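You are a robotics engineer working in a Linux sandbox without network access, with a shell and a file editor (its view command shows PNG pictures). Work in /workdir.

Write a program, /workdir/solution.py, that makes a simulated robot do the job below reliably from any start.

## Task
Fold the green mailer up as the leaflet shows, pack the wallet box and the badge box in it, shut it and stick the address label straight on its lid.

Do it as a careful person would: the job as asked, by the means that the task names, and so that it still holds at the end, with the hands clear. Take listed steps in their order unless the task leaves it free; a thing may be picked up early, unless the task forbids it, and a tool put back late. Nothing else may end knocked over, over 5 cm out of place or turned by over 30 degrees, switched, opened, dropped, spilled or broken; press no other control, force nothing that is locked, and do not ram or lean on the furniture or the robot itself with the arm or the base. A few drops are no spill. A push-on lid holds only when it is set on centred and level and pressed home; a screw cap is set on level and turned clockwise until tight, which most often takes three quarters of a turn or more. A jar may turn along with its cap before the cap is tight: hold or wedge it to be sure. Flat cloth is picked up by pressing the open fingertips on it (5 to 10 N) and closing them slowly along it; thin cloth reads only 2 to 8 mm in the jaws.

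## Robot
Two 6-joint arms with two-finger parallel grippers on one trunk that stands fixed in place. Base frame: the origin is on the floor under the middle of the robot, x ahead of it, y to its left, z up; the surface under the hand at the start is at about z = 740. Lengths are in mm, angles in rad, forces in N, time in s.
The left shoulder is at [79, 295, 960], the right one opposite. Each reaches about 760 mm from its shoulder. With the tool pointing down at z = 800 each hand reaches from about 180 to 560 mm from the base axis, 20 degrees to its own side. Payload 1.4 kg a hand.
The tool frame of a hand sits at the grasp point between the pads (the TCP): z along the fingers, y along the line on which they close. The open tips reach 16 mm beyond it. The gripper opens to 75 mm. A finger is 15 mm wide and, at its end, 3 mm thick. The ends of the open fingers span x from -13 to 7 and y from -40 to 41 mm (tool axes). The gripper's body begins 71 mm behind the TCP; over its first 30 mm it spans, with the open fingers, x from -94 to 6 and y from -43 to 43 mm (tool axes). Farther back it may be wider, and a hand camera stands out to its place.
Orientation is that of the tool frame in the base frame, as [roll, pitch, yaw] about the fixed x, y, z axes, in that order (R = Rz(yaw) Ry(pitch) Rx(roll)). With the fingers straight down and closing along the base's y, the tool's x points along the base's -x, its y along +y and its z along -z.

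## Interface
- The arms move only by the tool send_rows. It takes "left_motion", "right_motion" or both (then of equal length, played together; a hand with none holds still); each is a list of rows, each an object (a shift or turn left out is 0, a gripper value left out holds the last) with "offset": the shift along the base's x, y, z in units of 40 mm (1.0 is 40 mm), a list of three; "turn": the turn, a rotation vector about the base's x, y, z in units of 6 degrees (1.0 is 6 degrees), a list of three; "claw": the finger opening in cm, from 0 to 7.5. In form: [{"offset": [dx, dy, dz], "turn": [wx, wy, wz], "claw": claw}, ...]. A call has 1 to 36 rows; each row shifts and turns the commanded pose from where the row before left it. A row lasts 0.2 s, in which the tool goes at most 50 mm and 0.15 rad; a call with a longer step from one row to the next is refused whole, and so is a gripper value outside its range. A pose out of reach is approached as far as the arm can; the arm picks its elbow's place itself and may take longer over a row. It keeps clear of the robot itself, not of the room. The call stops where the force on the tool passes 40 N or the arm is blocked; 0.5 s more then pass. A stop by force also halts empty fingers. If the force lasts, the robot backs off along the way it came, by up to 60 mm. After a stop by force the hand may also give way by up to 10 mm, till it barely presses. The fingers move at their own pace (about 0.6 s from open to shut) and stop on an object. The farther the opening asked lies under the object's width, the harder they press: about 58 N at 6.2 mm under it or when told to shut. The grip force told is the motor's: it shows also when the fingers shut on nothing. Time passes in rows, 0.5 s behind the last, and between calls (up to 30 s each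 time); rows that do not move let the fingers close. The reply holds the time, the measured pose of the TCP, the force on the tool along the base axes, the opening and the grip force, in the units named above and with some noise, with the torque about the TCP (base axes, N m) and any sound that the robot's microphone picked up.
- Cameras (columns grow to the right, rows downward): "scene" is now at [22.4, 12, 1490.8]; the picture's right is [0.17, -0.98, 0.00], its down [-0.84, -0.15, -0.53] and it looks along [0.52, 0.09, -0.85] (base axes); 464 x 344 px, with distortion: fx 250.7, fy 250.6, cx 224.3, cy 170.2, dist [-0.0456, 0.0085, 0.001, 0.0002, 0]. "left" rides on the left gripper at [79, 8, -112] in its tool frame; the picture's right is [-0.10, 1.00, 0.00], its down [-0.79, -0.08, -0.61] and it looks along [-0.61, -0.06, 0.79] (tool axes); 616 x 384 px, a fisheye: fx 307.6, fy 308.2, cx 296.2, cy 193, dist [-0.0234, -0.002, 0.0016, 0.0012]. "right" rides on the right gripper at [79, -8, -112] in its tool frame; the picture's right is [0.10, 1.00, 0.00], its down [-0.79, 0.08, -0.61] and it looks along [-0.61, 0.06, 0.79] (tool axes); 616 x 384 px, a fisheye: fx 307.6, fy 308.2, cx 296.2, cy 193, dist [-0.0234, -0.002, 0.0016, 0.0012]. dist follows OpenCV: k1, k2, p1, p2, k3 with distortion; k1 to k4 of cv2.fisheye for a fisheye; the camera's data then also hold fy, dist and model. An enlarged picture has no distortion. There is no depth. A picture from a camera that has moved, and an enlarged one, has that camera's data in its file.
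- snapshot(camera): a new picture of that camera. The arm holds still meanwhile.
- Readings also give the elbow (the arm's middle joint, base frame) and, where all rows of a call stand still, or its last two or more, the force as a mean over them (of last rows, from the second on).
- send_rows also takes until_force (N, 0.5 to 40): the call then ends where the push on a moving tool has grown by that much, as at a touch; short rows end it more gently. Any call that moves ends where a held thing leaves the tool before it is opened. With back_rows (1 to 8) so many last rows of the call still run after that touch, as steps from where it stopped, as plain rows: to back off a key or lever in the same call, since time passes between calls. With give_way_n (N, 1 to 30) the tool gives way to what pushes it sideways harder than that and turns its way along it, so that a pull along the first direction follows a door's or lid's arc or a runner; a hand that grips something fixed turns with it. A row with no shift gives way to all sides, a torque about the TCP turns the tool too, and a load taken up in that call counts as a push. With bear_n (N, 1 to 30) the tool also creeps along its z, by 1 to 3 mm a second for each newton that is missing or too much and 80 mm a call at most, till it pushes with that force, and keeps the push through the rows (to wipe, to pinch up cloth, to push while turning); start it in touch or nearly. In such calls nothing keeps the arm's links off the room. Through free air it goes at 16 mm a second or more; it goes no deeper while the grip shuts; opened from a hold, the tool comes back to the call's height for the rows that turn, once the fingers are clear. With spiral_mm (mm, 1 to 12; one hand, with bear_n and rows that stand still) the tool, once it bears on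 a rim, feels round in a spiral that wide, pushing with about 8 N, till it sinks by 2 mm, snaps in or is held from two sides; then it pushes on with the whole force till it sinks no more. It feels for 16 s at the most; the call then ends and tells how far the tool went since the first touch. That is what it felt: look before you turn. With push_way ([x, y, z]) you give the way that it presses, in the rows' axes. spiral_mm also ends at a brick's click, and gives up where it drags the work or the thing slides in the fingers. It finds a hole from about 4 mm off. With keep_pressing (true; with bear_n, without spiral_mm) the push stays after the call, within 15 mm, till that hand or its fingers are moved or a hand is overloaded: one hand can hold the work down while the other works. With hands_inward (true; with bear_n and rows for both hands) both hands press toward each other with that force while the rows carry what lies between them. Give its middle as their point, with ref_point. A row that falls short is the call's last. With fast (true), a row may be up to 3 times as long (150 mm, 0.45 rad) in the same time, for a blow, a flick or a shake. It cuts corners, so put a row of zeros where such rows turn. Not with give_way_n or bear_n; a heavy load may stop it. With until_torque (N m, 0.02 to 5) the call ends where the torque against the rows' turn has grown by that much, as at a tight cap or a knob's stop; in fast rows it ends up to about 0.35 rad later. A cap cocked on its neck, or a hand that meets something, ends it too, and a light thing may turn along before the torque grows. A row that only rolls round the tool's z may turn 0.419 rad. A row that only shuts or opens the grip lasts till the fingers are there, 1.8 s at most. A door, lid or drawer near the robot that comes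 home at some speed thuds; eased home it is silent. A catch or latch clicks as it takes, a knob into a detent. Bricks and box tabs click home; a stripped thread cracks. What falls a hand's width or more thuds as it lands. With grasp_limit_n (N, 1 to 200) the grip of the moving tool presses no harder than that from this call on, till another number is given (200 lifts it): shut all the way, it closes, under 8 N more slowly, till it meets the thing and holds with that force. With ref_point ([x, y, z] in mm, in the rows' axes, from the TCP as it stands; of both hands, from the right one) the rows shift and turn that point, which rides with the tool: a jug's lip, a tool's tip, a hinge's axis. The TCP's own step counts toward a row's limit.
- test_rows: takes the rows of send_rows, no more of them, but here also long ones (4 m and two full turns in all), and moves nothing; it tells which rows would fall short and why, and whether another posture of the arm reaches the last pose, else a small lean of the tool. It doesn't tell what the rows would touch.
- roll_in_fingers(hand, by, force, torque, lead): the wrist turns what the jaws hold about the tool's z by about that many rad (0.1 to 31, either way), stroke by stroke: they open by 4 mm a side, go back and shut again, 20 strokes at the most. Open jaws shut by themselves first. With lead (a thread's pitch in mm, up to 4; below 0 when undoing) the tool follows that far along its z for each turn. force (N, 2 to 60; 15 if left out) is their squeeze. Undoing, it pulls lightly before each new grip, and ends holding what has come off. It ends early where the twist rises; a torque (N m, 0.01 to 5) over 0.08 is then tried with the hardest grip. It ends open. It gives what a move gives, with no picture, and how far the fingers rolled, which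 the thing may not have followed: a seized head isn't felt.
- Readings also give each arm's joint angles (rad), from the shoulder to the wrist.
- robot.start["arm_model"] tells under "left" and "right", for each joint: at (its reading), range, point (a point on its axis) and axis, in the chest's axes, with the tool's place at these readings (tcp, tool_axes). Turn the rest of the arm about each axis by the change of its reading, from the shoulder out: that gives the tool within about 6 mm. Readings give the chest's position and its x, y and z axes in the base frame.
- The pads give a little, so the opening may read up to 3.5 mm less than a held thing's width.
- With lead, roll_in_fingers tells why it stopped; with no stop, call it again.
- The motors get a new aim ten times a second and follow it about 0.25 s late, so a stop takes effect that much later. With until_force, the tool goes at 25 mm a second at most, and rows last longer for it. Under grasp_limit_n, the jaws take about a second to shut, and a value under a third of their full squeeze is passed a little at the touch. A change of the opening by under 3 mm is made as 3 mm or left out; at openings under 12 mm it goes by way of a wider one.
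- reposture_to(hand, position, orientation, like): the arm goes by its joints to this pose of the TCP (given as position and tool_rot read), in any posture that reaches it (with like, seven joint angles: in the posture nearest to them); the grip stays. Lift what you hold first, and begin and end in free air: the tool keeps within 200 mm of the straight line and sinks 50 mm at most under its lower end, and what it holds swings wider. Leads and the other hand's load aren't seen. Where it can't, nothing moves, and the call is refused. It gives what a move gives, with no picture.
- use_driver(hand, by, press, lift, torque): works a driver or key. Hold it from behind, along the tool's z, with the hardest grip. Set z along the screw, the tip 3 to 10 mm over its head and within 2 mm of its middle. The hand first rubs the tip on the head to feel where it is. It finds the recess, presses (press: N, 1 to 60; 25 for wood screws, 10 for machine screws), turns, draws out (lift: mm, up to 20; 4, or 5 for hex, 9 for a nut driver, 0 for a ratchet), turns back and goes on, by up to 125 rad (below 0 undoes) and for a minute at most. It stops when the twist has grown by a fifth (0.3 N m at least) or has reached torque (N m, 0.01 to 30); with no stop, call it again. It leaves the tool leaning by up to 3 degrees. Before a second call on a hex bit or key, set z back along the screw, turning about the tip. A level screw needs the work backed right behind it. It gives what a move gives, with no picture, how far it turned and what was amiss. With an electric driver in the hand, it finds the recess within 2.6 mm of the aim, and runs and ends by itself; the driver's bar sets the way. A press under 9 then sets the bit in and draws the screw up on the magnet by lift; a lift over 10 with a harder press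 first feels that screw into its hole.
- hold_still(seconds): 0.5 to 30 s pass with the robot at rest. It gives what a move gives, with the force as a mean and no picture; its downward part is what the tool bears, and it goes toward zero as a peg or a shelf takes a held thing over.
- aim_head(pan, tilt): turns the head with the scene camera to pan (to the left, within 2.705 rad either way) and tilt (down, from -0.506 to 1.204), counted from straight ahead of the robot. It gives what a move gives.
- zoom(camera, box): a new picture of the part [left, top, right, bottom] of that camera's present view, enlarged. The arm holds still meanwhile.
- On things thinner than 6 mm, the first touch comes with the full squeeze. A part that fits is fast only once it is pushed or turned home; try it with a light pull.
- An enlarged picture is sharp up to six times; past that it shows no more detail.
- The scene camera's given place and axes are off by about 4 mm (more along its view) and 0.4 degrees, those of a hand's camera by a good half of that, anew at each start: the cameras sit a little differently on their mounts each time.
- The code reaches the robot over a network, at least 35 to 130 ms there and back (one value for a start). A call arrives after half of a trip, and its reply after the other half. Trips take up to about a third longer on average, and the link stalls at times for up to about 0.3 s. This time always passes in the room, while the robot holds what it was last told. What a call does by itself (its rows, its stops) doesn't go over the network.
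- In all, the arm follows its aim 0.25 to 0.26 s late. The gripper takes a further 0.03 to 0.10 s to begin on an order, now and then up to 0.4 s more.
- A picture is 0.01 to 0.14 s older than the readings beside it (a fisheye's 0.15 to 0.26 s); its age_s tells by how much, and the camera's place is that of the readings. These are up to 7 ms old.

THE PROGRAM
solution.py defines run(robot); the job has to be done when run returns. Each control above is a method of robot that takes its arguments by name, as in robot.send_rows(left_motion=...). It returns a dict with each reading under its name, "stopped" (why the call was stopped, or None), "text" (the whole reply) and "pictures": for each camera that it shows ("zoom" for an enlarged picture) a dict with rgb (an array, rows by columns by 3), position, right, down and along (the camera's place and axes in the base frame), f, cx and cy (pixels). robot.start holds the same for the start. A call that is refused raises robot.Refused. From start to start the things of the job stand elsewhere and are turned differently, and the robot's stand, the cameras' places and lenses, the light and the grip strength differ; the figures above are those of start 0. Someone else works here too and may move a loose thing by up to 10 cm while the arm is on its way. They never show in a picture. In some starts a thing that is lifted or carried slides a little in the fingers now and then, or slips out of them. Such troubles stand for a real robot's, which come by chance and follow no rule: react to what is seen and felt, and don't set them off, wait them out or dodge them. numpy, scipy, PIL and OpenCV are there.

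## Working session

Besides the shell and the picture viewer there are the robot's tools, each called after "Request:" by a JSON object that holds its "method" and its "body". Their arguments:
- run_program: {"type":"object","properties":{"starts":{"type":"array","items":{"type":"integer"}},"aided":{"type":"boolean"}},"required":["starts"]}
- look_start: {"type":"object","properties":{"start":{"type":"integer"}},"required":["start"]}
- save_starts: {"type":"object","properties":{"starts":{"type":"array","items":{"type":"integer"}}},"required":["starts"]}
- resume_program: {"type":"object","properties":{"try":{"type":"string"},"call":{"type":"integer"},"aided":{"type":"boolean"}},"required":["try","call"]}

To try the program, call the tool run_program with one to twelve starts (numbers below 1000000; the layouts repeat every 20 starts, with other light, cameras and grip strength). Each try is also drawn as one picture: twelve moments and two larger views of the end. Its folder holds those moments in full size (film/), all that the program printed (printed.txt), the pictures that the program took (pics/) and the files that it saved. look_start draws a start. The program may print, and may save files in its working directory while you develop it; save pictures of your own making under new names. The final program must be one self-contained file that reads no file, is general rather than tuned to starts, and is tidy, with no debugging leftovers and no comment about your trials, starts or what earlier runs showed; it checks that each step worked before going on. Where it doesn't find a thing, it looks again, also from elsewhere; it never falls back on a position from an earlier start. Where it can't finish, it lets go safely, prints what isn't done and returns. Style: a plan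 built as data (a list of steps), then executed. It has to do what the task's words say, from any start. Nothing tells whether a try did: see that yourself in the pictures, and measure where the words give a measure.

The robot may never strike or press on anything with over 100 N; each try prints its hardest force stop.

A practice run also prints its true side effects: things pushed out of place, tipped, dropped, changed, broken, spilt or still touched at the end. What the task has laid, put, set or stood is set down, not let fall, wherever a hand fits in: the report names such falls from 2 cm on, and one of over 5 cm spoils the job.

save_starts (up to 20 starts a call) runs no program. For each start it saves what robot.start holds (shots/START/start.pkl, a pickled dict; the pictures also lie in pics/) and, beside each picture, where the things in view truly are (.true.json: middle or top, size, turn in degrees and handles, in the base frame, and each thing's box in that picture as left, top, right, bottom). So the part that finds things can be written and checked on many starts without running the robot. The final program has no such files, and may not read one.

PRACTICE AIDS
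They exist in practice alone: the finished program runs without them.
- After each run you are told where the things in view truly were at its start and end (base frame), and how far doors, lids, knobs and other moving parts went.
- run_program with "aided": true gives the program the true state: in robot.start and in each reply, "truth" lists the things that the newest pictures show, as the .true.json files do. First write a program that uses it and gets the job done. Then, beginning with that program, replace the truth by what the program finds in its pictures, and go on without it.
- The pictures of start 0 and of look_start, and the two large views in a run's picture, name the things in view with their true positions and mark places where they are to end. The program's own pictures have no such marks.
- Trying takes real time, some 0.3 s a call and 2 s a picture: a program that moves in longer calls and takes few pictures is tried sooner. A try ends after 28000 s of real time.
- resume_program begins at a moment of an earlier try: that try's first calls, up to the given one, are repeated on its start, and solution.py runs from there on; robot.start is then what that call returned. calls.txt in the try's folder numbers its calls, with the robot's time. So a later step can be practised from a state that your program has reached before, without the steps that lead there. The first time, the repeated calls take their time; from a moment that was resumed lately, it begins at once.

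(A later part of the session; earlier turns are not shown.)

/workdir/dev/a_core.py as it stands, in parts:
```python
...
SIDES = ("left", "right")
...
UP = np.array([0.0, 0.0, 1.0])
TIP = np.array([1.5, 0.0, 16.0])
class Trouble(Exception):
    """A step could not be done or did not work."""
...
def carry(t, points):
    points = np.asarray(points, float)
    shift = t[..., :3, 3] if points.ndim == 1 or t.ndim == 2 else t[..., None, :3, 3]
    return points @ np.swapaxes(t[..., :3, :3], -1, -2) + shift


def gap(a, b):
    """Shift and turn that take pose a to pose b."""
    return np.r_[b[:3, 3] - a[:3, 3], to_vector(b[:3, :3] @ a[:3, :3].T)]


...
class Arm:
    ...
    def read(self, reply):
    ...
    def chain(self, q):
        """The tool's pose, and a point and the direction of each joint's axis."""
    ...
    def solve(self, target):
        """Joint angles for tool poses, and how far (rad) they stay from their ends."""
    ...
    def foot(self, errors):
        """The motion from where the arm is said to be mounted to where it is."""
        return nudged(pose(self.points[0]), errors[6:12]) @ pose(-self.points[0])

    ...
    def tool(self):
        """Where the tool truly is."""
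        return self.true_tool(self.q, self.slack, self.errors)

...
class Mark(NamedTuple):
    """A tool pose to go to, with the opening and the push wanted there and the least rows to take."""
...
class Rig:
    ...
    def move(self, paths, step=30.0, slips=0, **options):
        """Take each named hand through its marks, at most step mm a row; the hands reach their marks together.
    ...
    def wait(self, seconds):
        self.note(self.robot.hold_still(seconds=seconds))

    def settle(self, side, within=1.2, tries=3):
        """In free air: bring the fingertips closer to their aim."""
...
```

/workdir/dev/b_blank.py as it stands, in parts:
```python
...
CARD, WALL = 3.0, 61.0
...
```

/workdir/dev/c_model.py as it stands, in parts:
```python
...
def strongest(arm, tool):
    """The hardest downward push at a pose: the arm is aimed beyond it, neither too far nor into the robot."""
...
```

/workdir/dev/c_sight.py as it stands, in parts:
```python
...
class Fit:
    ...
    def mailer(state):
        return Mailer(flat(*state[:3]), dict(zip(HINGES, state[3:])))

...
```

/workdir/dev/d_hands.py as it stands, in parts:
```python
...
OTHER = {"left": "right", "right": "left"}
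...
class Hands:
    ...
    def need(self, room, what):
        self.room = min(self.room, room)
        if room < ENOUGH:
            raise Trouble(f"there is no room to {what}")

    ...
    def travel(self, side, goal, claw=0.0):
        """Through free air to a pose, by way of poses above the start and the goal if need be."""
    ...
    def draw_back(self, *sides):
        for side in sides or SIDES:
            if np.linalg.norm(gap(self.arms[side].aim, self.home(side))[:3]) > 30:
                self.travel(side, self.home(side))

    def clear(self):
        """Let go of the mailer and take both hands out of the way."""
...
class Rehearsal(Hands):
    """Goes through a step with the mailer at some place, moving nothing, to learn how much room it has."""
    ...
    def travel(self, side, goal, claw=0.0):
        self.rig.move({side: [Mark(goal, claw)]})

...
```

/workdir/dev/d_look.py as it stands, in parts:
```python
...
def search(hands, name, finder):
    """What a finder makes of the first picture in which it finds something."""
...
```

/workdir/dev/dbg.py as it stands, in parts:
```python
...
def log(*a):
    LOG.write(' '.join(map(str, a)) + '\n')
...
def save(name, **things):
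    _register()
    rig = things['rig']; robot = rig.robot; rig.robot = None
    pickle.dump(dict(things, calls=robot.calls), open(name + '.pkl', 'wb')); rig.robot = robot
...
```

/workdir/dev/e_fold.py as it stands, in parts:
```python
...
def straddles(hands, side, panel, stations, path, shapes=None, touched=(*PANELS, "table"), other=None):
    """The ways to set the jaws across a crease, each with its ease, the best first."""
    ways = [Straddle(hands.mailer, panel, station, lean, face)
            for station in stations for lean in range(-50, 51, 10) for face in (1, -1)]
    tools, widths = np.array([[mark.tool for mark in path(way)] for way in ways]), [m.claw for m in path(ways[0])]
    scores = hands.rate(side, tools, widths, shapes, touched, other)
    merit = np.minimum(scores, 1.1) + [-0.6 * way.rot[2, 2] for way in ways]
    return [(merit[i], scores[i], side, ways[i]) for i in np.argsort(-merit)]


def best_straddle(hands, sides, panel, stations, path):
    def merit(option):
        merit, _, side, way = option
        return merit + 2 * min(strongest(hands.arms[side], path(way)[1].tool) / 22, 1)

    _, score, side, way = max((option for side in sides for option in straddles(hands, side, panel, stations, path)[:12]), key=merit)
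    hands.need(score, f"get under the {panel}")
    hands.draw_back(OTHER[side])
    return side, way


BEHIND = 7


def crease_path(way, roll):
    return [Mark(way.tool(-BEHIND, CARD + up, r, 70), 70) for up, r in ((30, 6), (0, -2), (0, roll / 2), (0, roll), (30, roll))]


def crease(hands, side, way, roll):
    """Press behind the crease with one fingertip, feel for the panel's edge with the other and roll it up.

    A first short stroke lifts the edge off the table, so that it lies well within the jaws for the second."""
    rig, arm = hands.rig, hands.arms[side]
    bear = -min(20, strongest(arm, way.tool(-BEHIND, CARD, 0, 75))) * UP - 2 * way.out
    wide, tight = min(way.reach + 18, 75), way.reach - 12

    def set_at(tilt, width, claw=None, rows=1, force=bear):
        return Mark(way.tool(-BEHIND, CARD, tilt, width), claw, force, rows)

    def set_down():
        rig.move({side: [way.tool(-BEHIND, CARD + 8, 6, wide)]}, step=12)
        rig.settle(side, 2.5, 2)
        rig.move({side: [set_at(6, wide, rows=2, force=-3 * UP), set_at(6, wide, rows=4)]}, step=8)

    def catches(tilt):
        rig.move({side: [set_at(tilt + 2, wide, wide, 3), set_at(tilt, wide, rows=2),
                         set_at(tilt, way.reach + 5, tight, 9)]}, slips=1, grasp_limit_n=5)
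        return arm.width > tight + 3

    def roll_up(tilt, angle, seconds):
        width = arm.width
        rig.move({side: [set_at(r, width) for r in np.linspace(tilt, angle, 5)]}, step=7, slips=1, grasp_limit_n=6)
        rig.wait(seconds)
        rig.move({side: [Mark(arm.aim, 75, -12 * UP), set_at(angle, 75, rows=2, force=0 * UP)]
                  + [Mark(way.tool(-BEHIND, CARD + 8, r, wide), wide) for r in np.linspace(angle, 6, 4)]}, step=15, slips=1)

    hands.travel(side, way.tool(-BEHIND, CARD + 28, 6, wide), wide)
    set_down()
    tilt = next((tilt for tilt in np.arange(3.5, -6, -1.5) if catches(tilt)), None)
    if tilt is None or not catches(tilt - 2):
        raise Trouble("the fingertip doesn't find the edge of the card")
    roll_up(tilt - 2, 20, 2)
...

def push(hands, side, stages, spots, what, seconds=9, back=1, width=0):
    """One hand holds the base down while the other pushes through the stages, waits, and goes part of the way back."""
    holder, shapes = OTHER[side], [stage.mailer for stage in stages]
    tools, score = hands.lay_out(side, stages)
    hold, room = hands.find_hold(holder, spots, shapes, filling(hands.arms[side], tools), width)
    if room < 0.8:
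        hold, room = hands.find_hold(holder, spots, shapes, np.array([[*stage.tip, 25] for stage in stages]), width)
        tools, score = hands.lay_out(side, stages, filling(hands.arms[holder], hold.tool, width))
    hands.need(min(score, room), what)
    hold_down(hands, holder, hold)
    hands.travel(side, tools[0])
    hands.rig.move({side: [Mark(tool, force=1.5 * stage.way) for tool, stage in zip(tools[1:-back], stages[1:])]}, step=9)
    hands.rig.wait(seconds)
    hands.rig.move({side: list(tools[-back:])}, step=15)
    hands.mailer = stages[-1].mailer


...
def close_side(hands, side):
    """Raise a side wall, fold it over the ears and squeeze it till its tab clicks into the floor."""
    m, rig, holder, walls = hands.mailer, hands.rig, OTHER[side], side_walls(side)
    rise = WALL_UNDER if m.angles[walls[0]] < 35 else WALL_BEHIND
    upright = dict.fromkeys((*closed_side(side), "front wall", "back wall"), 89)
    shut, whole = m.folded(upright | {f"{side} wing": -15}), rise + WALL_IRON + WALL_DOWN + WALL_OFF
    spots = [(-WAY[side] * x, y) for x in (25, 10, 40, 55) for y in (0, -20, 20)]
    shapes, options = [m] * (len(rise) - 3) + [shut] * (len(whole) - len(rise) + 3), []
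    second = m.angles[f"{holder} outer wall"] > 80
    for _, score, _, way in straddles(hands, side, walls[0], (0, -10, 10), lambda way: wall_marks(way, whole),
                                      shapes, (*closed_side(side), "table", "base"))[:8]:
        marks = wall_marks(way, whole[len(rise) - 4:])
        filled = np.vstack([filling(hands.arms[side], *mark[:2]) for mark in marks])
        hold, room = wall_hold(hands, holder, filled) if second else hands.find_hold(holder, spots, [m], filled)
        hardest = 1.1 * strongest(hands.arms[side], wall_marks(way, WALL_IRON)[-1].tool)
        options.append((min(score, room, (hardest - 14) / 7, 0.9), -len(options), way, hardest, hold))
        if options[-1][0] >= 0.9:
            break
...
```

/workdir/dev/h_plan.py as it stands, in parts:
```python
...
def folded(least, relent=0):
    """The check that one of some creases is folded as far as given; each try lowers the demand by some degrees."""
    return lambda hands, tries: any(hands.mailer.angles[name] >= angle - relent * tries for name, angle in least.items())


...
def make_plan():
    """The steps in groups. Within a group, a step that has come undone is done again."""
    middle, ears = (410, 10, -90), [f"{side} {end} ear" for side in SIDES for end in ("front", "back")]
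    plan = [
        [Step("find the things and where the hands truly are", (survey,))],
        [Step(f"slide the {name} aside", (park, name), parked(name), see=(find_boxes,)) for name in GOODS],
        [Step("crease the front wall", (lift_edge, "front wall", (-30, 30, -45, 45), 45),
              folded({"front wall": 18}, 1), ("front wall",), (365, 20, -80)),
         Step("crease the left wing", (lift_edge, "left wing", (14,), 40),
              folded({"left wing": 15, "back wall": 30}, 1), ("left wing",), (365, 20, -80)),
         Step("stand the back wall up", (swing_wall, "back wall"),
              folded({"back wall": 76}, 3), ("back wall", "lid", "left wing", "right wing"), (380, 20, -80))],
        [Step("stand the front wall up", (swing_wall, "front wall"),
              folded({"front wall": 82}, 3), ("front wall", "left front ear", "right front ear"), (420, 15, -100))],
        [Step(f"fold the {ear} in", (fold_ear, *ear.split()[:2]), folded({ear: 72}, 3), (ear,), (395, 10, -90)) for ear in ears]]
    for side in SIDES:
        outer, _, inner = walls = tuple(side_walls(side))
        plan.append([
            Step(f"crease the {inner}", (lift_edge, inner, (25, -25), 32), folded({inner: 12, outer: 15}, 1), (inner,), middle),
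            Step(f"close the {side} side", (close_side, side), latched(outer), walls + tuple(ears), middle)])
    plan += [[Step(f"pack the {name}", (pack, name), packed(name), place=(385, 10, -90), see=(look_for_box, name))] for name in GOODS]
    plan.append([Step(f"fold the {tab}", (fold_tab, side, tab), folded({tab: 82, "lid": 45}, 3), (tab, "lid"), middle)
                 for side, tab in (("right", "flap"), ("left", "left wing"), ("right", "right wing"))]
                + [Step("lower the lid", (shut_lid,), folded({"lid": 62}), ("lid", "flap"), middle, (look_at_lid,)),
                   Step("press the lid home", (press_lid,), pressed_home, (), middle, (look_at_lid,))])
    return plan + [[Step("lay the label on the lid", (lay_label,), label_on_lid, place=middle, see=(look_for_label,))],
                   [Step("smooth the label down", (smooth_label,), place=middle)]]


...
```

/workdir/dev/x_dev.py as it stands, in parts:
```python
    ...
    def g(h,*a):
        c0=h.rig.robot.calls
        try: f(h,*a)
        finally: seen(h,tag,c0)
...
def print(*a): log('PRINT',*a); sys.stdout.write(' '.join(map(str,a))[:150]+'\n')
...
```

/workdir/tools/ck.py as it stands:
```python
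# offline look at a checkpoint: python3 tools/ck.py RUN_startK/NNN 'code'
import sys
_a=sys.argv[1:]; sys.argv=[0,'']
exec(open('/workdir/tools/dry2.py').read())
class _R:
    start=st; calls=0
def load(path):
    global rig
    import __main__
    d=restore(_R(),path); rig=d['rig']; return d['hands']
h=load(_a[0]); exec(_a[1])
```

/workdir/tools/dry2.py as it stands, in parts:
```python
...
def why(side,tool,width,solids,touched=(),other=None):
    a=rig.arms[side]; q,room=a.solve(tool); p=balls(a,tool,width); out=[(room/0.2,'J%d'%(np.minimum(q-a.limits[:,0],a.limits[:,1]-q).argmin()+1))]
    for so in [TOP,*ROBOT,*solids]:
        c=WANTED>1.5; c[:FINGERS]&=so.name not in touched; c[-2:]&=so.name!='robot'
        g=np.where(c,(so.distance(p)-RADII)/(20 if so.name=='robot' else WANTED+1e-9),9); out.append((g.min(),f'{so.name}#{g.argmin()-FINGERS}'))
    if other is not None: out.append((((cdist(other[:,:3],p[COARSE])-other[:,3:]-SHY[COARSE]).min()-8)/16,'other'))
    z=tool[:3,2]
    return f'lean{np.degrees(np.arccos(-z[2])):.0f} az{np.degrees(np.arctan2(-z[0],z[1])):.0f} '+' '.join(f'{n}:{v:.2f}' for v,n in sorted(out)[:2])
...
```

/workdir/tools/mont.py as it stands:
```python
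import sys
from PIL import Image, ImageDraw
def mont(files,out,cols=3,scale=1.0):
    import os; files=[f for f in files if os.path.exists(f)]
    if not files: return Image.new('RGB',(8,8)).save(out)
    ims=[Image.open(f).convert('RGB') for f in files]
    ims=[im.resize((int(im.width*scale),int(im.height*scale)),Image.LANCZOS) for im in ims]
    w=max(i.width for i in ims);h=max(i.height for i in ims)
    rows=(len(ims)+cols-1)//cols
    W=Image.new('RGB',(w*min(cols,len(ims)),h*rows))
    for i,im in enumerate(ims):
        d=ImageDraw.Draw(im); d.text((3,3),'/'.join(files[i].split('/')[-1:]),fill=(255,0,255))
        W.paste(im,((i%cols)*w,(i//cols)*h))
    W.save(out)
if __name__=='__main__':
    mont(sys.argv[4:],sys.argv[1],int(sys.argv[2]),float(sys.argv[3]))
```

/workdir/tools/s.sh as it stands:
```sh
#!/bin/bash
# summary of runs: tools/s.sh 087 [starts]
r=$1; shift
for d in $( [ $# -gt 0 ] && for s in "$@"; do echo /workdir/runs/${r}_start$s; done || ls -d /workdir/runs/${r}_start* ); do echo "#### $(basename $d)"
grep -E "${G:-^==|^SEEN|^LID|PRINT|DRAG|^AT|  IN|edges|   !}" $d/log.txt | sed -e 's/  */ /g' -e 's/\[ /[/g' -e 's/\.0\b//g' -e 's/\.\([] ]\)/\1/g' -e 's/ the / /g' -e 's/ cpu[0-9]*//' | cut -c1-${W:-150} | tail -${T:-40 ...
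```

```bash
cd /workdir && cat > /tmp/w.txt <<'E'
side,way=best_straddle(Rehearsal(h,h.mailer.place),SIDES,PN,ST,lambda w:crease_path(w,RO))
a=h.arms[side]
for t in (5.5,-2,20,RO):
    T=way.tool(-BEHIND,CARD,t,75); q=a.solve(T)[0]; _,p,ax=a.chain(q); lv=np.cross(ax,carry(T,TIP)-p); F=-min(20,strongest(a,way.tool(-BEHIND,CARD,0,75)))*UP-2*way.out
    w=lv@F/a.STIFFNESS; g=gap(T,a.chain(q+w)[0]); print(side,F.round(1),np.degrees(q).round(),np.degrees(w).round(1),np.linalg.norm(g[:3]).round(),np.linalg.norm(g[3:]).round(2),why(side,T,75,[]))
E
python3 tools/ck.py 099_start102/104 "PN,ST,RO='front wall',(-30,30,-45,45),45
$(cat /tmp/w.txt)" 2>&1 | tail -4; sed -n '/^== 411/,/^== 422/p' runs/099_start118/log.txt | sed -e 's/  */ /g' -e 's/\.0\b//g' | cut -c1-110 | head -12;  sed -n '/^== 422/,$p' runs/099_start118/log.txt | grep -E '^==|SEEN|catch|roll' | sed -e 's/  */ /g' -e 's/\.0\b//g' | cut -c1-110 | head -12
```

```text
    d=restore(_R(),path); rig=d['rig']; return d['hands']
  File "<string>", line 2410, in restore
  File "<string>", line 2375, in __init__
AttributeError: '_R' object has no attribute 'Refused'
== 411 crease the right inner wall t0 cpu241
 need get under the right inner wall 1.22
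413 set_d l 180,-26,18 m-1,1,0 f0,0,-1 w75 RFE=86 RIW=1 RLW=0 RWT=-1
414 set_d l 174,-31,7 m5,6,3 f-1,2,-20 w74 M=[396,105,742]-79 RWT=1
415 catch l 169,-31,5 m4,6,3 f-1,0,-17 w62 LFE=89 RIW=2
416 catch l 168,-31,4 m5,6,3 f-1,0,-17 w63 M=[396,106,742]-79 RIW=3
 ! 417 ['stopped in row 9 (left hand): the arm was blocked (hand on something outside); the commanded pose is 
417 roll_ l 173,-24,22 m0,0,0 f0,0,0 w58 RIW=2 RWT=-0
PRINT Trying to crease the right inner wall: a move was stopped in row 9 (left hand): the arm was blocked (han
418 clear l 150,-60,41 m11,6,13 f-1,0,3 w74 L=-0 LFE=89 M=[396,118,742]-81 RFE=85
419 trave l -378,-75,209 m13,6,11 f4,2,8 w14 LBE=89 LIW=84 LLW=-5 LOW=89 LWT=94
SEEN [402. 123.] -81 [396, 118, 742] -81 fit 7
== 422 close the right side t0 cpu244
SEEN [394. 111.] -79 [388, 106, 742] -79 fit 7
SEEN RIW=2? [395. 109.] -78 [389, 104, 741] -78 fit 7,7
```

```bash
cd /workdir && sed -i 's/    start=st; calls=0$/    start=st; calls=0; Refused=Exception/' tools/ck.py && python3 tools/ck.py 099_start102/104 "PN,ST,RO='front wall',(-30,30,-45,45),45
$(cat /tmp/w.txt)" 2>&1 | tail -4; python3 tools/ck.py 099_start118/411 "PN,ST,RO='right inner wall',(25,-25),32
$(cat /tmp/w.txt)" 2>&1 | tail -4; G='^==|^SEEN|DRAG' W=120 tools/s.sh 099 118 | sed -n '/close left/,$p' | head -24
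```

```text
left [  1.9   0.5 -20. ] [ 54.  30. 120.  23.  81. -21.] [-0.4  4.1  2.1 -2.2  3.3 -1. ] 37.0 0.09 lean11 az166 robot#-1:1.31 table#-36:3.97
left [  1.9   0.5 -20. ] [ 58.  29. 124.  18.  89. -18.] [-0.4  4.1  2.2 -0.6  0.8 -0.3] 40.0 0.1 lean10 az-155 robot#-1:0.91 table#-21:3.41
left [  1.9   0.5 -20. ] [ 47.  35. 112.  35.  68. -27.] [-0.4  4.1  1.7 -6.4  7.4 -2.3] 42.0 0.14 lean22 az131 robot#-20:2.25 table#-36:3.57
left [  1.9   0.5 -20. ] [ 37.  52.  89.  62.  49. -43.] [ -0.4   3.9   0.8 -15.5  11.1  -4.1] 80.0 0.3 lean46 az118 J4:2.24 table#-36:2.33
left [ -0.4   2.  -18.2] [ 54.  50.  89.  17. 124.  60.] [-0.4  6.6  4.2 10.7 -5.4 -1. ] 127.0 0.4 lean40 az-86 table#15:3.32 robot#15:4.23
left [ -0.4   2.  -18.2] [ 55.  55.  78.  29. 127.  60.] [-0.4  6.6  4.   7.7 -6.7 -0.4] 114.0 0.34 lean40 az-77 table#15:2.93 J5:4.11
left [ -0.4   2.  -18.2] [ 52.  42. 107.  -5. 117.  61.] [-0.4  6.6  4.6 16.1 -2.7 -2.1] 154.0 0.49 lean44 az-101 table#-29:3.21 robot#15:4.09
left [ -0.4   2.  -18.2] [ 49.  39. 119. -24. 111.  63.] [-0.4  6.6  4.7 19.8 -0.7 -3. ] 174.0 0.56 lean49 az-111 table#-29:2.65 robot#15:3.96
== 282 close left side t0
 DRAG to [410 10] -90
SEEN [408 4] -92 [402, -2, 742] -92 fit 4
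SEEN FW=89? BW=89? F=-0? LFE=89 LBE=89? LOW=89 LWT=89(95) LIW=89? LW=-4 [407 -2] -92 [402, -7, 742] -92 fit 8,8
== 314 crease right inner wall t0
SEEN [406 -4] -92 [402, -8, 742] -92 fit 7,7
== 332 crease right inner wall t0
SEEN RIW=8(1) [407 -3] -92 [402, -8, 742] -92 fit 7,7
== 350 crease right inner wall t0
SEEN [407 -4] -92 [402, -8, 742] -92 fit 7,7
== 367 close right side t0
 DRAG to [395 110] -80
SEEN [400 110] -80 [394, 105, 742] -80 fit 7
SEEN RFE=89? RBE=92? RIW=6? [402 110] -79 [396, 105, 741] -79 fit 7,7
== 411 crease right inner wall t0
SEEN [402 123] -81 [396, 118, 742] -81 fit 7
== 422 close right side t0
 DRAG to [395 110] -80
SEEN [394 111] -79 [388, 106, 742] -79 fit 7
SEEN RIW=2? [395 109] -78 [389, 104, 741] -78 fit 7,7
```

```bash
cd /workdir && sed -n '97,100p;110,112p' runs/099_start102/calls.txt | tr '\n' ';'; python3 - <<'E'
from PIL import Image
ims=[Image.open(f'/workdir/runs/099_start102/film/{n}.png') for n in ('09_214s','10_262s')]
print(ims[0].size)
E
python3 tools/mont.py /tmp/m.png 2 0.7 runs/099_start102/film/09_214s.png runs/099_start102/film/10_262s.png
```

```text
97 208.8 s send_rows;98 212.2 s send_rows;99 213.9 s send_rows;100 216.0 s send_rows;110 242.2 s send_rows;111 243.8 s send_rows;112 245.8 s send_rows;(640, 400)
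```

View /tmp/m.png

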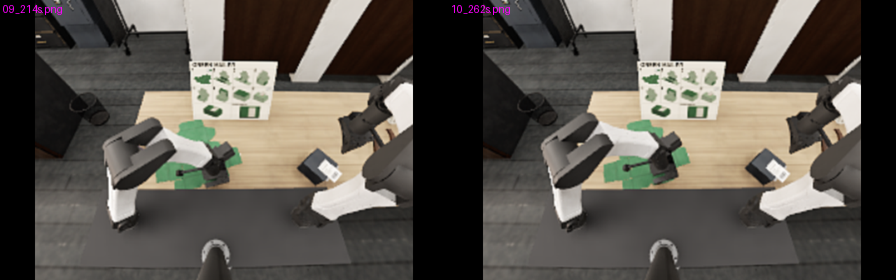

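```bash
cd /workdir && c(){ sed -e 's/  */ /g' -e 's/\.0\b//g' -e 's/ the / /g' -e 's/ cpu[0-9]*//' | cut -c1-${1:-125}; }; echo 109; grep -E '^edges' runs/099_start109/log.txt | c; sed -n '/stand the back/,$p' runs/099_start109/log.txt | head -14 | grep -v PRINT | c; grep -m1 'PRINT Try' runs/099_start109/log.txt | cut -c100-300; echo 119; grep -E '^edges|^==|SEEN|DRAG|need' runs/099_start119/log.txt | sed -n '/crease the front/,$p;/^edges/p' | head -22 | c
```

```text
109
edges 192 550 leaflet [676. -30.] -84
== 140 stand back wall up t0
 DRAG to [320. 20.] -80
 need slide mailer 1.5
 need slide mailer 1.5
145 pull l -107,-53,3 m0,0,0 f1,-2,-4 w0 FW=28 M=[322,16,742]-88
145 pull r 112,16,0 m1,0,3 f0,2,-6 w0 
146 follo l -107,-53,3 m0,0,0 f0,-2,-3 w0 M=[322,16,741]-88
146 follo r 112,16,0 m1,0,3 f0,2,-6 w0 
SEEN [319. 17.] -88 [322, 16, 742] -88 fit 4
 need swing back wall up 0.64
 ! 156 ["left hand out of reach, approached as far as arm can: row 22 (row 22: arm would meet robot's body; short by 5 mm and
156 swing l -98,-35,79 m2,-3,-2 f7,3,-3 w2 LBE=-1 LLW=-8 LOW=-0 M=[320,16,742]-88 RBE=-1 ROW=0 t1
156 clear l -98,-35,79 m-11,0,2 f7,3,-3 w2 
 row 22 (row 22: the arm would meet the robot's body; short by 5.0 mm and 0.052 rad).
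119
edges 192 494 leaflet [ 668. -114.] -96
== 75 crease front wall t0
 DRAG to [380. 60.] -50
 need slide mailer 1.06
 need slide mailer 1.49
SEEN LFE=-1 [362. 40.] -65 [362, 46, 742] -64 fit 4
 need get under front wall 1.5
SEEN FW=26? [365. 42.] -64 [365, 48, 742] -64 fit 3,3
== 108 crease left wing t0
 need get under left wing 1.25
SEEN LW=21 [365. 42.] -64 [365, 48, 742] -63 fit 4,4
== 127 stand back wall up t0
 need swing back wall up 0.62
SEEN BW=38? L=35? F=-5(-0) LW=-5(-1) RW=-5? [303. 26.] -70 [305, 31, 741] -70 fit 12,10
== 138 stand back wall up t0
 DRAG to [350. -20.] -95
 need slide mailer 1.1
 need slide mailer 1.5
SEEN BW=14? L=53? [341. -11.] -88 [344, -5, 742] -87 fit 7
 need swing back wall up 1
SEEN L=64? F=-1? [318. -10.] -80 [318, -4, 742] -79 fit 8,2
== 163 crease left wing t0
```

```bash
cd /workdir && c(){ sed -e 's/  */ /g' -e 's/\.0\b//g' -e 's/ the / /g' -e 's/ cpu[0-9]*//' | cut -c1-${1:-125}; }; sed -n '/^== 127/,/^== 138/p' runs/099_start119/log.txt | grep -v -E 'SEEN|==' | c 150; python3 tools/ck.py 099_start119/127 "
for end in (142,):
  for side in ('left',):
    sc,path,shapes=plan_swing(h,side,'back wall',end)
    hold,rm=h.find_hold(OTHER[side],on_side_wall(-WAY[side]),shapes,filling(h.arms[side],path),66)
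    print(end,round(sc,2),round(rm,2),carry(inv(h.mailer.place),carry(hold.tool,TIP)).round(),why('right',hold.tool,66,h.solids(),('base',)),strongest(h.arms['right'],hold.tool))
    print(h.label[:3,3], (h.things['feeder'].distance(balls(h.arms['right'],hold.tool,66))-RADII).min(), (block('l',h.label,(60,85,2)).distance(balls(h.arms['right'],hold.tool,66))-RADII).min())
"; grep -o 'address label[^;]*' runs/099_start119/printed.txt | head -2; ls runs/099_start119/film | tr '\n' ' '
```

```text
 need swing back wall up 0.62
129 press r 178,-7,-1 m-13,7,6 f-7,3,-25 w66 FW=27 ROW=0 RWT=0
132 swing l -102,-43,81 m8,21,11 f0,0,-1 w2 L=104 LLW=-31 M=[265,-6,741]-59 RWT=-0
134 swing l -151,71,124 m1,-3,0 f-1,0,0 w30 LLW=-1 M=[305,31,741]-70 RFE=1
136 clear r 189,-5,40 m-4,0,1 f1,0,1 w66 BW=11 L=54
142 0.47 0.93 [165.   0.   5.] lean20 az26 feeder#6:0.93 leaflet#16:1.82 27.85406155255019
[ 394.5 -277.2  815. ] 11.218281983808197 43.025091403876104
00_0s.png 01_21s.png 02_50s.png 03_71s.png 04_92s.png 05_111s.png 06_129s.png 07_173s.png 08_219s.png 09_324s.png 10_430s.png 11_517s.png 
```

```bash
cd /workdir && sed -n '128,133p' runs/099_start119/calls.txt | tr '\n' ';'; grep -h -A1 'need swing the back' runs/099_start1{03,01,08,00,07,18}/log.txt | grep press | cut -c1-60; python3 - <<'E'
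from PIL import Image
d='/workdir/runs/099_start119/film/'
W=Image.new('RGB',(960,240))
for i,n in enumerate(('08_219s','09_324s','10_430s')):
    W.paste(Image.open(d+n+'.png').crop((230,130,550,370)),(320*i,0))
W.save('/tmp/m.png')
E
```

```text
128 304.9 s send_rows;129 307.5 s send_rows;130 311.0 s send_rows;131 318.8 s send_rows;132 323.6 s send_rows;133 334.3 s hold_still;124 press r 169,-2,-4 m-4,2,9 f0,1,-21 w66 FW=25
121 press r 168,-9,-1 m-3,9,8 f0,0,-21 w66 RLW=1
121 press r 179,-16,-4 m-4,16,10 f1,-2,-20 w65 RLW=0
136 press r 168,-6,-1 m-3,6,6 f-1,0,-22 w65 RLW=1
```

View /tmp/m.png

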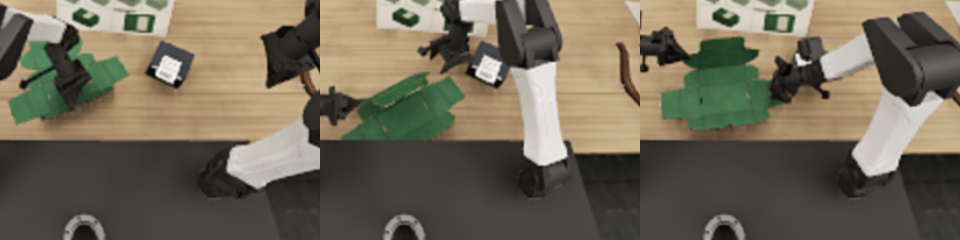

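```bash
cd /workdir
c(){ sed -e 's/  */ /g' -e 's/\.0\b//g' -e 's/ the / /g' -e 's/ cpu[0-9]*//' -e 's/\[ /[/g' -e 's/\.\([] ]\)/\1/g' | cut -c1-${1:-125}; }; for s in 101 100 107; do echo "## $s"; grep -E '^edges|^==|SEEN|DRAG|need (close|stand the walls|push)|click' runs/099_start$s/log.txt | sed -n '/close the left/,$p;/^edges/p' | grep -v 'fold the flap' | head -$([ $s = 101 ] && echo 24 || echo 21) | c 118; done
```

```text
## 101
edges 188 606 leaflet [692 -18] -84
== 299 close left side t0
 DRAG to [380 110] -80
SEEN F=6(0) LW=5(-2) RW=9? [376 101] -85 [378, 98, 741] -86 fit 8
 DRAG to [380 110] -80
SEEN [379 108] -81 [381, 105, 742] -82 fit 7
 DRAG to [380 110] -80
SEEN [380 111] -80 [382, 108, 741] -81 fit 7
 need close left side 0.47
 need stand walls up 0.44
 ! 358 ['heard: click']
SEEN FW=89 BW=89? LFE=89 LBE=89 LOW=89 LWT=89(95) LIW=89(84) LW=-3 RFE=60? RW=1? [376 110] -92 [379, 107, 742] -92 fit
== 367 crease right inner wall t0
SEEN [379 123] -93 [381, 120, 742] -93 fit 5
== 387 crease right inner wall t0
SEEN RIW=10? [379 131] -93 [382, 128, 742] -93 fit 5,5
== 407 close right side t0
 DRAG to [410 170] -60
SEEN [398 194] -64 [400, 191, 742] -64 fit 4
 DRAG to [410 170] -60
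SEEN [416 170] -58 [419, 168, 741] -59 fit 4
 need close right side 0.32
 need push right ears in 0.32
 ! 452 ['heard: click']
## 100
edges 244 578 leaflet [768 170] -93
== 314 close left side t0
 DRAG to [470 50] -85
SEEN F=-3? RW=6? [456 49] -89 [449, 52, 742] -89 fit 7
 need close left side 0.75
 need stand walls up 0.63
SEEN BW=72? L=-5? LFE=22(78) LBE=65(74) LOW=53 LWT=75(40) LIW=73 LW=7(-3) RFE=69? RBE=66? [463 49] -88 [455, 52, 742] 
== 357 close left side t0
 need close left side 0.88
 need stand walls up 0.75
SEEN FW=81? BW=68? LFE=80 LBE=75? LWT=26(20) LIW=70(74) RFE=77? [476 27] -87 [469, 30, 741] -88 fit 13,13
== 382 close left side t0
 need close left side 0.68
 need stand walls up 0.73
SEEN LFE=75(79) LBE=85? LWT=55(20) LIW=40(74) [477 19] -86 [470, 22, 741] -86 fit 13,13
== 397 close left side t0
 need close left side 0.56
 need stand walls up 0.64
SEEN BW=61? F=0? LFE=72(79) LBE=78? LWT=58(24) LIW=40(75) RBE=35? RWT=0? [476 19] -83 [469, 21, 743] -84 fit 12,9
## 107
edges 200 646 leaflet [736 106] -93
== 277 close left side t0
 DRAG to [410 10] -90
SEEN [408 2] -94 [405, 4, 742] -94 fit 6
 need close left side 0.77
 need stand walls up 0.52
SEEN FW=84? BW=82? LFE=75(89) LBE=80? LOW=91 LWT=118(74) LIW=20(105) LW=2 RFE=61 RBE=65? [397 7] -86 [393, 8, 741] -86
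== 321 close left side t0
 DRAG to [410 10] -90
 ! 325 ['heard: click']
SEEN FW=87? BW=87? LFE=74(89) LWT=119(80) LIW=20(99) [418 11] -91 [415, 12, 742] -91 fit 5
 need close left side 0.59
 need stand walls up 0.71
SEEN LFE=78(90) LWT=96 LIW=9(85) RFE=76? [419 11] -90 [416, 12, 741] -91 fit 5,5
== 361 close left side t0
 DRAG to [395 110] -75
SEEN LFE=78(89) LIW=9(85) [398 107] -75 [395, 108, 741] -76 fit 5
 DRAG to [455 150] -75
SEEN LFE=78(89) LIW=9(85) [464 154] -78 [462, 155, 742] -79 fit 5
 need close left side 0.36
SEEN LFE=78(90) LWT=105(94) LIW=3(85) RFE=62? [460 148] -78 [458, 149, 741] -78 fit 5
```

```bash
cd /workdir && c(){ sed -e 's/  */ /g' -e 's/\.0\b//g' -e 's/ the / /g' -e 's/ cpu[0-9]*//' -e 's/\[ /[/g' -e 's/\.\([] ]\)/\1/g' -e 's/ M=\[[^ ]*//' -e 's/ \(L[A-Z]*\|RLW\|BW\|FW\|TF\|R.E\)=[-0-9]*//g' | cut -c1-${1:-125}; }; sed -n '/^== 314/,/^== 332/p' runs/099_start118/log.txt | grep -E '^[0-9]+ (set_d|catch|roll|lift)' | c 70 | paste - - ; echo; sed -n '/^== 367/,/^== 387/p' runs/099_start101/log.txt | grep -E '^[0-9]+ (set_d|catch|roll|lift)' | c 70 | paste - -; for s in 100 101 103 107 108 118; do echo -n "$s: "; grep -E '^==.*(inner wall)' runs/099_start$s/log.txt | awk '{printf "%s ",$5}'; echo; done
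```

```text
316 set_d r 179,-26,18 m1,1,-1 f0,1,-1 w75 	317 set_d r 179,-31,7 m1,6,1 f-1,2,-21 w74 RWT=0
318 catch r 166,-30,4 m7,5,3 f0,1,-17 w44 RIW=-0	319 catch r 174,-31,4 m-1,6,2 f0,1,-18 w62
320 catch r 175,-31,3 m-2,6,2 f0,1,-19 w62 RIW=0	321 roll_ r 172,-31,14 m-1,6,1 f-1,1,-18 w61 RIW=12 RWT=11
323 roll_ r 180,-25,17 m-1,0,0 f0,0,0 w75 RIW=-0 RWT=1	324 set_d r 180,-25,17 m-1,0,0 f0,0,0 w75 
325 set_d r 181,-31,7 m-1,6,2 f-1,2,-21 w74 	326 catch r 177,-32,5 m-4,7,1 f-1,1,-19 w57 RIW=2
327 roll_ r 165,-29,16 m2,4,4 f-1,1,-17 w44	329 roll_ r 180,-25,17 m0,0,0 f0,0,0 w75
330 lift_ r 181,-24,51 m-2,-1,0 f0,0,1 w75 	

369 set_d l 185,-23,21 m-5,-2,-4 f0,0,-2 w75 	372 set_d l 176,-31,4 m4,6,5 f0,1,-20 w74
373 catch l 174,-30,3 m-1,5,4 f-1,0,-16 w57 RIW=3	374 catch l 171,-30,2 m2,5,3 f-1,1,-16 w53 RIW=2 RWT=-0
375 roll_ l 166,-31,10 m1,6,4 f-2,0,-15 w53 RIW=20 RWT=0	377 roll_ l 180,-28,18 m-1,3,-1 f0,0,-1 w75 RIW=4 RWT=-0
378 set_d l 180,-27,18 m-1,2,-2 f0,0,-1 w75 	381 set_d l 175,-29,4 m4,4,4 f0,1,-20 w74 
382 catch l 167,-30,2 m6,5,4 f-1,0,-16 w53 RIW=6 RWT=-1	383 roll_ l 165,-31,13 m0,6,3 f2,1,-17 w46 RIW=26
100: left 
101: left right right 
103: left left left right right 
107: left left 
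108: left left right 
118: left left right right right right 
```

```bash
cd /workdir && cat > tools/cr.py <<'E'
import re,sys,glob
for f in sorted(glob.glob(f'/workdir/runs/{sys.argv[1]}_start*/log.txt')):
    st={}; cur=None; out=''
    for l in open(f):
        for k,v in re.findall(r' ([A-Z]+)=(-?\d+)',l) if l[0].isdigit() else []: st[k]=int(v)
        if l.startswith('=='):
            if cur: print(f[-11:-8],cur[0],out,'=>',st.get(cur[0]))
            m=re.search(r'crease the (.*?) t\d',l); out=''
            cur=m and sys.argv[2] in m[1] and {'front wall':('FW',),'left wing':('LLW',),'left inner wall':('LIW','LWT'),'right inner wall':('RIW','RWT')}[m[1]]
        elif cur and l[0].isdigit():
            w=l.split(); wd=next(x for x in w if re.fullmatch(r'w-?\d+',x))[1:]
            if w[1]=='catch': out+=(w[2] if not out else '')+' '+wd
            if w[1]=='roll_' and int(wd)<70: out+=f" R{wd}({'+'.join(str(st.get(k)) for k in cur)})"
E
python3 tools/cr.py 099 inner
```

```text
100 LIW l 60 55 R49(22+0) 56 R54(36+0) => 16
101 LIW l 44 62 62 R62(11+11) 66 R59(24+9) => 10
101 RIW l 57 53 R53(20+0) 53 R46(26+-1) => 6
101 RIW l 66 66 R62(21+7) 63 R54(32+1) => 14
103 LIW l 44 63 62 R61(12+11) 64 R43(1+1) => 1
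103 LIW l 60 59 R59(15+6) 44 => 0
103 LIW l 45 43 62 62 R61(12+12) 62 R58(28+6) => 12
103 RIW r 45 60 60 R60(13+7) 55 R45(1+0) => 1
103 RIW r 59 56 R55(20+0) 55 R54(35+0) => 16
107 LIW l 44 63 63 R62(12+11) 62 R48(0+1) => 0
107 LIW l 44 59 59 R59(18+5) 62 R54(34+0) => 15
108 LIW l 62 62 R59(15+8) 58 R46(2+0) => 2
108 LIW l 62 62 R59(19+5) 63 R59(26+9) => 15
108 RIW r 44 58 58 R57(19+3) 58 R54(37+0) => 17
118 LIW l 62 62 R59(17+5) 59 R58(27+8) => 11
118 LIW l 63 62 R60(28+6) 66 R59(37+8) => 19
118 RIW r 44 62 62 R61(12+11) 57 R44(2+1) => 2
118 RIW r 44 62 62 R62(12+12) 62 R45(1+1) => 1
118 RIW r 62 62 R60(16+7) 62 R46(3+0) => 3
118 RIW l 62 63 R58(2+0) => 2
```

```bash
cd /workdir && python3 - <<'E'
p='dev/e_fold.py'; s=open(p).read()
a=s.index('def best_straddle'); b=s.index('def push(')
s=s[:a]+'''BEHIND = 7


def crease_path(way, roll):
    return [Mark(way.tool(-BEHIND, CARD + up, r, 70), 70) for up, r in ((30, 6), (0, -2), (0, roll / 2), (0, roll), (30, roll))]


def crease(hands, side, way, roll, spare):
    """Press behind the crease with one fingertip, feel for the panel's edge with the other and roll it up.

    A first short stroke lifts the edge off the table. The jaws are to span the panel and so much to spare."""
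    rig, arm, behind = hands.rig, hands.arms[side], BEHIND
    wide, tight = min(way.reach + 18, 75), way.reach - 12

    def set_at(tilt, width, claw=None, rows=1, force=20):
        tool = way.tool(-behind, CARD, tilt, width)
        return Mark(tool, claw, -min(force, strongest(arm, tool)) * UP - 0.1 * force * way.out, rows)

    def set_down():
        rig.move({side: [way.tool(-behind, CARD + 8, 6, wide)]}, step=12)
        rig.settle(side, 2.5, 2)
        rig.move({side: [set_at(6, wide, rows=2, force=3), set_at(6, wide, rows=4)]}, step=8)

    def catches(tilt):
        rig.move({side: [set_at(tilt + 2, wide, wide, 3), set_at(tilt, wide, rows=2),
                         set_at(tilt, way.reach + 5, tight, 9)]}, slips=1, grasp_limit_n=5)
        return arm.width > tight + 3

    def roll_up(tilt, angle, seconds):
        rig.move({side: [set_at(r, arm.width) for r in np.linspace(tilt, angle, 5)]}, step=7, slips=1, grasp_limit_n=6)
        kept = arm.width > tight + 5
        rig.wait(seconds if kept else 0.5)
        rig.move({side: [Mark(arm.aim, 75, 0.6 * arm.wanted), set_at(angle, 75, rows=2, force=0)]
                  + [Mark(way.tool(-behind, CARD + 8, r, wide), wide) for r in np.linspace(angle, 6, 4)]}, step=15, slips=1)
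        return kept

    hands.travel(side, way.tool(-behind, CARD + 28, 6, wide), wide)
    tilt = 3.5
    for angle, seconds in ((20, 2), (roll, 9), (roll, 9), (roll, 9)):
        set_down()
        tilt = next((tilt for tilt in np.arange(tilt, -6, -1.5) if catches(tilt)), None)
        if tilt is None or not catches(tilt - 2):
            raise Trouble("the fingertip doesn't find the edge of the card")
        astray = arm.width - way.reach - spare
        if roll_up(tilt - 2, angle, seconds) and angle == roll and astray < 3:
            return
        behind -= np.clip(0.8 * astray, -4, 4)
        tilt -= angle == roll


def lift_edge(hands, panel, stations, roll, spare=4):
    """Bend a flat panel up far enough for a finger to get under it. The outer fingertip has to stay on the table."""
    options = []
    for side in SIDES:
        for merit, score, way in straddles(hands, side, panel, stations, lambda way: crease_path(way, roll))[:12]:
            force = np.mean([strongest(hands.arms[side], mark.tool).clip(0, 22) for mark in crease_path(way, roll)[1:4:2]])
            inside = (way.foot[0] + 70 * way.out[0] - hands.near - 10) / 20
            options.append((merit + force / 11 + min(inside, 1), min(score, inside, (force - 12) / 8), side, way))
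    _, score, side, way = max(options, key=lambda option: option[0])
    hands.need(score, f"get under the {panel}")
    hands.draw_back(OTHER[side])
    crease(hands, side, way, roll, spare)
    hands.rig.move({side: [way.tool(-BEHIND, 45, 6, 75)]})
    hands.mailer = hands.mailer.folded({panel: 0.5 * roll})


'''+s[b:]
s=s.replace("return [(merit[i], scores[i], side, ways[i]) for i","return [(merit[i], scores[i], ways[i]) for i").replace("for _, score, _, way in straddles(","for _, score, way in straddles(")
open(p,'w').write(s)
p='dev/h_plan.py'; s=open(p).read()
s=s.replace("(lift_edge, inner, (25, -25), 32)","(lift_edge, inner, (25, -25), 33, 0.5)")
open(p,'w').write(s)
E
python3 tools/cr.py 099 front; python3 tools/cr.py 099 wing | cut -c1-70 | head -12;  c(){ sed -e 's/  */ /g' -e 's/\.0\b//g' -e 's/ M=\[[^ ]*//' -e 's/ \(R[A-Z]*\|TF\|L\)=[-0-9]*//g' | cut -c1-${1:-125}; }; sed -n '/^== 314/,/^== 357/p' runs/099_start100/log.txt | grep -E '^[0-9]+ (go|bear|press)' | c 110
```

```text
100 FW l 47 47 57 57 R46(2) 57 R55(50) => 23
101 FW l 47 48 66 64 R56(23) 63 R56(52) => 27
102 FW l 48 47 69 => None
102 FW l 48 48 74 => None
102 FW l 47 45 66 75 => 0
103 FW l 46 66 69 R66(22) 60 R58(49) => 25
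107 FW l 46 65 => None
107 FW l 46 47 63 63 R62(24) 60 R54(54) => 28
108 FW l 46 45 62 62 R61(24) 62 R55(51) => 24
109 FW r 47 47 63 63 R60(22) 58 R54(54) => 28
118 FW l 47 61 => None
118 FW l 47 47 64 64 R59(23) 61 R56(54) => 28
119 FW l 47 48 61 60 R46(3) 61 R57(52) => 27
100 LLW l 38 57 57 R54(24) R69(8) 51 R43(49) R68(25) => 25
101 LLW l 39 55 50 R45(23) R69(6) 51 R46(48) R69(24) => 24
103 LLW l 38 52 49 R48(23) R69(7) 50 R47(47) R68(24) => 24
107 LLW l 39 53 53 R52(24) R69(7) 56 R37(20) R69(20) => 20
108 LLW l 37 55 55 R54(25) R68(8) 53 R45(50) R68(25) => 25
109 LLW l 39 56 56 R53(24) R69(7) 60 R47(46) R68(23) => 23
118 LLW l 38 56 56 R52(24) R69(7) 57 R49(50) R69(26) => 26
119 LLW l 37 48 48 R39(1) R68(1) 51 R45(41) R69(20) => 20
119 LLW  => -2
119 LLW  => -2
330 go l -73,-8,57 m7,-2,1 f0,-1,0 w58 BW=57 FW=75 LBE=99 LFE=107 LIW=40 LOW=94 LWT=42
333 bear_ r 75,0,45 m-1,8,7 f0,0,-12 w21 LBE=89 LFE=92 LIW=39 LLW=-3 LOW=90 LWT=48
334 go l -74,-13,33 m1,3,0 f3,2,-21 w41 LIW=56 LOW=88 LWT=70
339 go l -76,-20,27 m3,10,6 f6,4,-21 w40 
344 go l -73,-18,22 m0,8,11 f3,1,-18 w49 
349 go l -76,-16,30 m3,6,2 f5,3,-22 w40 
350 go l -109,-11,83 m0,1,1 f-1,-1,0 w58 LBE=74 LFE=78 LIW=72 LLW=-3 LOW=52 LWT=40
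```

```bash
cd /workdir && for s in 100 101 103 107 108 118; do echo -n "$s: "; sed -n '1,/close the left/p' runs/099_start$s/log.txt | grep -E '^SEEN|^== .*(stand|ear)|need swing' | grep -o -E 'stand the [a-z]*|fold the [a-z]* [a-z]*|up [-0-9.]+$| (BW|FW)=[0-9]+[?(0-9)]*' | sed -e 's/stand the /S/' -e 's/fold the \(.\)[a-z]* \(.\)[a-z]*/\1\2/' | tr '\n' ' ' | cut -c1-330; echo; done; grep -h -o -E 'green mailer back wall turns[^;]*' runs/099_start100/*.txt | head -1; ls runs/099_start100/*.pkl | xargs -n1 basename | tr '\n' ' '
```

```text
100:  FW=23? Sback up 0.91  BW=78? Sfront up 0.63  FW=72? Sfront up 0.76  FW=81? lf  FW=78? lb  BW=71? rf rb  BW=52? rb 

101:  FW=26 Sback up 0.73  BW=80? Sfront  BW=74? up 0.76  FW=72? Sfront up 0.75  FW=82? lf  FW=79? lb  BW=68? rf rb 

103:  FW=23? Sback up 0.61  BW=78? Sfront  BW=73? up 0.51  FW=81? lf lb rf rb 

107:  FW=28 Sback up 0.67  BW=83? Sfront  BW=77? up 0.76 Sfront up 0.51  FW=82? lf  FW=78? lb  BW=71? rf rb 

108:  FW=23 Sback up 0.65  BW=70 Sback up 1.0  BW=80 Sfront  BW=76? up 0.56  FW=82? lf  FW=79? lb  BW=71? rf rb  BW=67? 

118:  FW=27? Sback up 0.89  BW=81? Sfront  BW=78? up 0.76  FW=72? Sfront up 0.61  FW=82? lf  FW=78? lb  BW=71? rf rb 

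038.pkl 056.pkl 075.pkl 095.pkl 130.pkl 167.pkl 179.pkl 189.pkl 225.pkl 262.pkl 286.pkl 296.pkl 314.pkl 357.pkl 382.pkl 397.pkl 428x.pkl 
```

```bash
cd /workdir && c(){ sed -e 's/  */ /g' -e 's/\.0\b//g' -e 's/ the / /g' -e 's/ cpu[0-9]*//' -e 's/\[ /[/g' -e 's/\.\([] ]\)/\1/g' | cut -c1-${1:-125}; }; sed -n '/^== 286/,/^== 314/p' runs/099_start100/log.txt | c 130; python3 tools/mont.py /tmp/m.png 2 0.8 runs/099_start100/295SEEN.png runs/099_start100/313SEEN.png; ls runs/099_start100/*SEEN.png | tail -12 | xargs -n1 basename | tr '\n' ' '
```

```text
== 286 fold right back ear in t0
 need fold right back ear 1.5
290 push r 56,35,32 m5,-1,-1 f0,0,0 w0 BW=53 RBE=132
292 push r 111,32,24 m1,5,5 f2,-1,3 w0 RBE=78 RIW=0
294 clear l -25,-12,45 m-1,1,3 f0,0,2 w0 LLW=2
SEEN RBE=79? [383 63] -96 [377, 66, 741] -97 fit 3,3
== 296 crease left inner wall t0
 need get under left inner wall 1.02
298 set_d l -179,24,15 m-1,1,2 f-1,0,0 w74 LIW=0
299 set_d l -177,19,6 m-3,6,3 f1,1,-21 w74 BW=54 LWT=0 M=[377,66,742]-97
300 catch l -175,20,4 m2,5,2 f1,1,-19 w60 LIW=2
301 catch l -176,20,4 m3,5,2 f1,1,-20 w55 LIW=3 M=[377,65,742]-96
302 roll_ l -174,21,14 m6,4,0 f2,1,-18 w49 LIW=22
304 roll_ l -182,25,15 m2,0,2 f0,0,2 w75 LIW=5 LWT=-0 M=[377,63,742]-96
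305 set_d l -182,25,15 m3,0,2 f0,0,2 w75 
306 settl l -180,24,16 m0,1,1 f0,0,2 w75 
307 set_d l -178,20,7 m-2,5,2 f2,1,-19 w74 
308 catch l -174,21,5 m1,4,2 f1,0,-17 w56 LIW=7
309 roll_ l -167,21,18 m1,4,1 f2,0,-16 w54 LIW=36
311 roll_ l -181,24,17 m1,1,0 f0,0,1 w75 BW=55 LIW=16 M=[380,59,742]-96
312 lift_ l -182,25,51 m2,0,-1 f0,0,1 w75 
SEEN LIW=12(17) [387 56] -96 [380, 59, 742] -96 fit 3,3
== 314 close left side t0
239SEEN.png 252SEEN.png 262SEEN.png 276SEEN.png 286SEEN.png 296SEEN.png 314SEEN.png 326SEEN.png 357SEEN.png 382SEEN.png 397SEEN.png 428SEEN.png 
```

```bash
cd /workdir && c(){ sed -e 's/  */ /g' -e 's/\.0\b//g' -e 's/ the / /g' -e 's/ cpu[0-9]*//' -e 's/\[ /[/g' -e 's/\.\([] ]\)/\1/g' | cut -c1-${1:-125}; }; sed -n '/^== 262/,/^== 286/p' runs/099_start100/log.txt | c 120; python3 tools/ck.py 099_start100/262 "
VERB[0]=True
_lo=Hands.lay_out
def lo(h,side,stages,other=None):
    t,s=_lo(h,side,stages,other)
    for T,st in zip(t,stages): print(round(st.mailer.angles['right back ear']),why(side,T,0,h.solids(st.mailer)))
    return t,s
Hands.lay_out=lo
h.mailer=h.mailer.moved(flat(384,62,-96))
Rehearsal(h,h.mailer.place).room_for(fold_ear,'right','back')" 2>&1 | tail -10
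```

```text
== 262 fold right back ear in t0
 DRAG to [365 70] -110
 need slide mailer 1.17
 need slide mailer 1.4
267 pull l -157,29,3 m1,7,0 f-1,3,-7 w0 M=[371,63,742]-96 RBE=-1 RIW=0
267 pull r 28,-108,-1 m2,8,5 f-1,-1,-2 w0 
268 follo l -157,30,3 m1,6,0 f-1,3,-7 w0 
268 follo r 28,-108,-1 m2,8,5 f-1,-1,-2 w0 
269 follo l -158,32,3 m2,4,0 f-1,3,-7 w0 M=[373,64,742]-96
269 follo r 28,-109,-1 m2,9,5 f-1,0,-1 w0 
270 follo l -158,37,3 m3,-1,0 f0,4,-7 w0 LLW=2 M=[376,66,742]-97
270 follo r 29,-108,-1 m1,8,5 f-1,1,-1 w0 
271 follo l -158,38,3 m2,-2,0 f0,4,-7 w0 RBE=-1
271 follo r 24,-98,0 m7,-2,4 f0,0,0 w0 
SEEN [383 63] -97 [376, 66, 741] -97 fit 3
 need fold right back ear 0.92
280 push r 58,22,23 m4,4,1 f-1,1,-1 w0 BW=38 M=[377,66,741]-97 RBE=115
282 push r 112,24,18 m-1,5,5 f3,-1,2 w0 BW=52 RBE=68
284 clear l -35,-3,45 m0,0,2 f0,0,1 w0 LIW=0 LLW=2
SEEN BW=52? RBE=68? [383 63] -96 [377, 66, 741] -97 fit 3,3
== 286 fold right back ear in t0
0 lean40 az14 right wing#2:1.40 feeder#10:1.91
0 lean50 az27 feeder#15:1.03 J4:1.07
30 lean50 az12 feeder#10:0.90 right back ear#-43:1.55
60 lean50 az-4 right wing#5:0.99 right back ear#-43:2.12
85 lean60 az-21 right wing#8:1.37 feeder#10:2.33
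105 lean60 az-35 right front ear#-29:1.68 right back ear#-44:1.99
125 lean60 az-35 right front ear#-24:1.26 right wing#7:1.35
105 lean60 az-35 right front ear#-29:1.72 right wing#7:2.49
75 lean60 az-35 feeder#9:2.04 table#15:2.41
   need fold the right back ear 0.9
```

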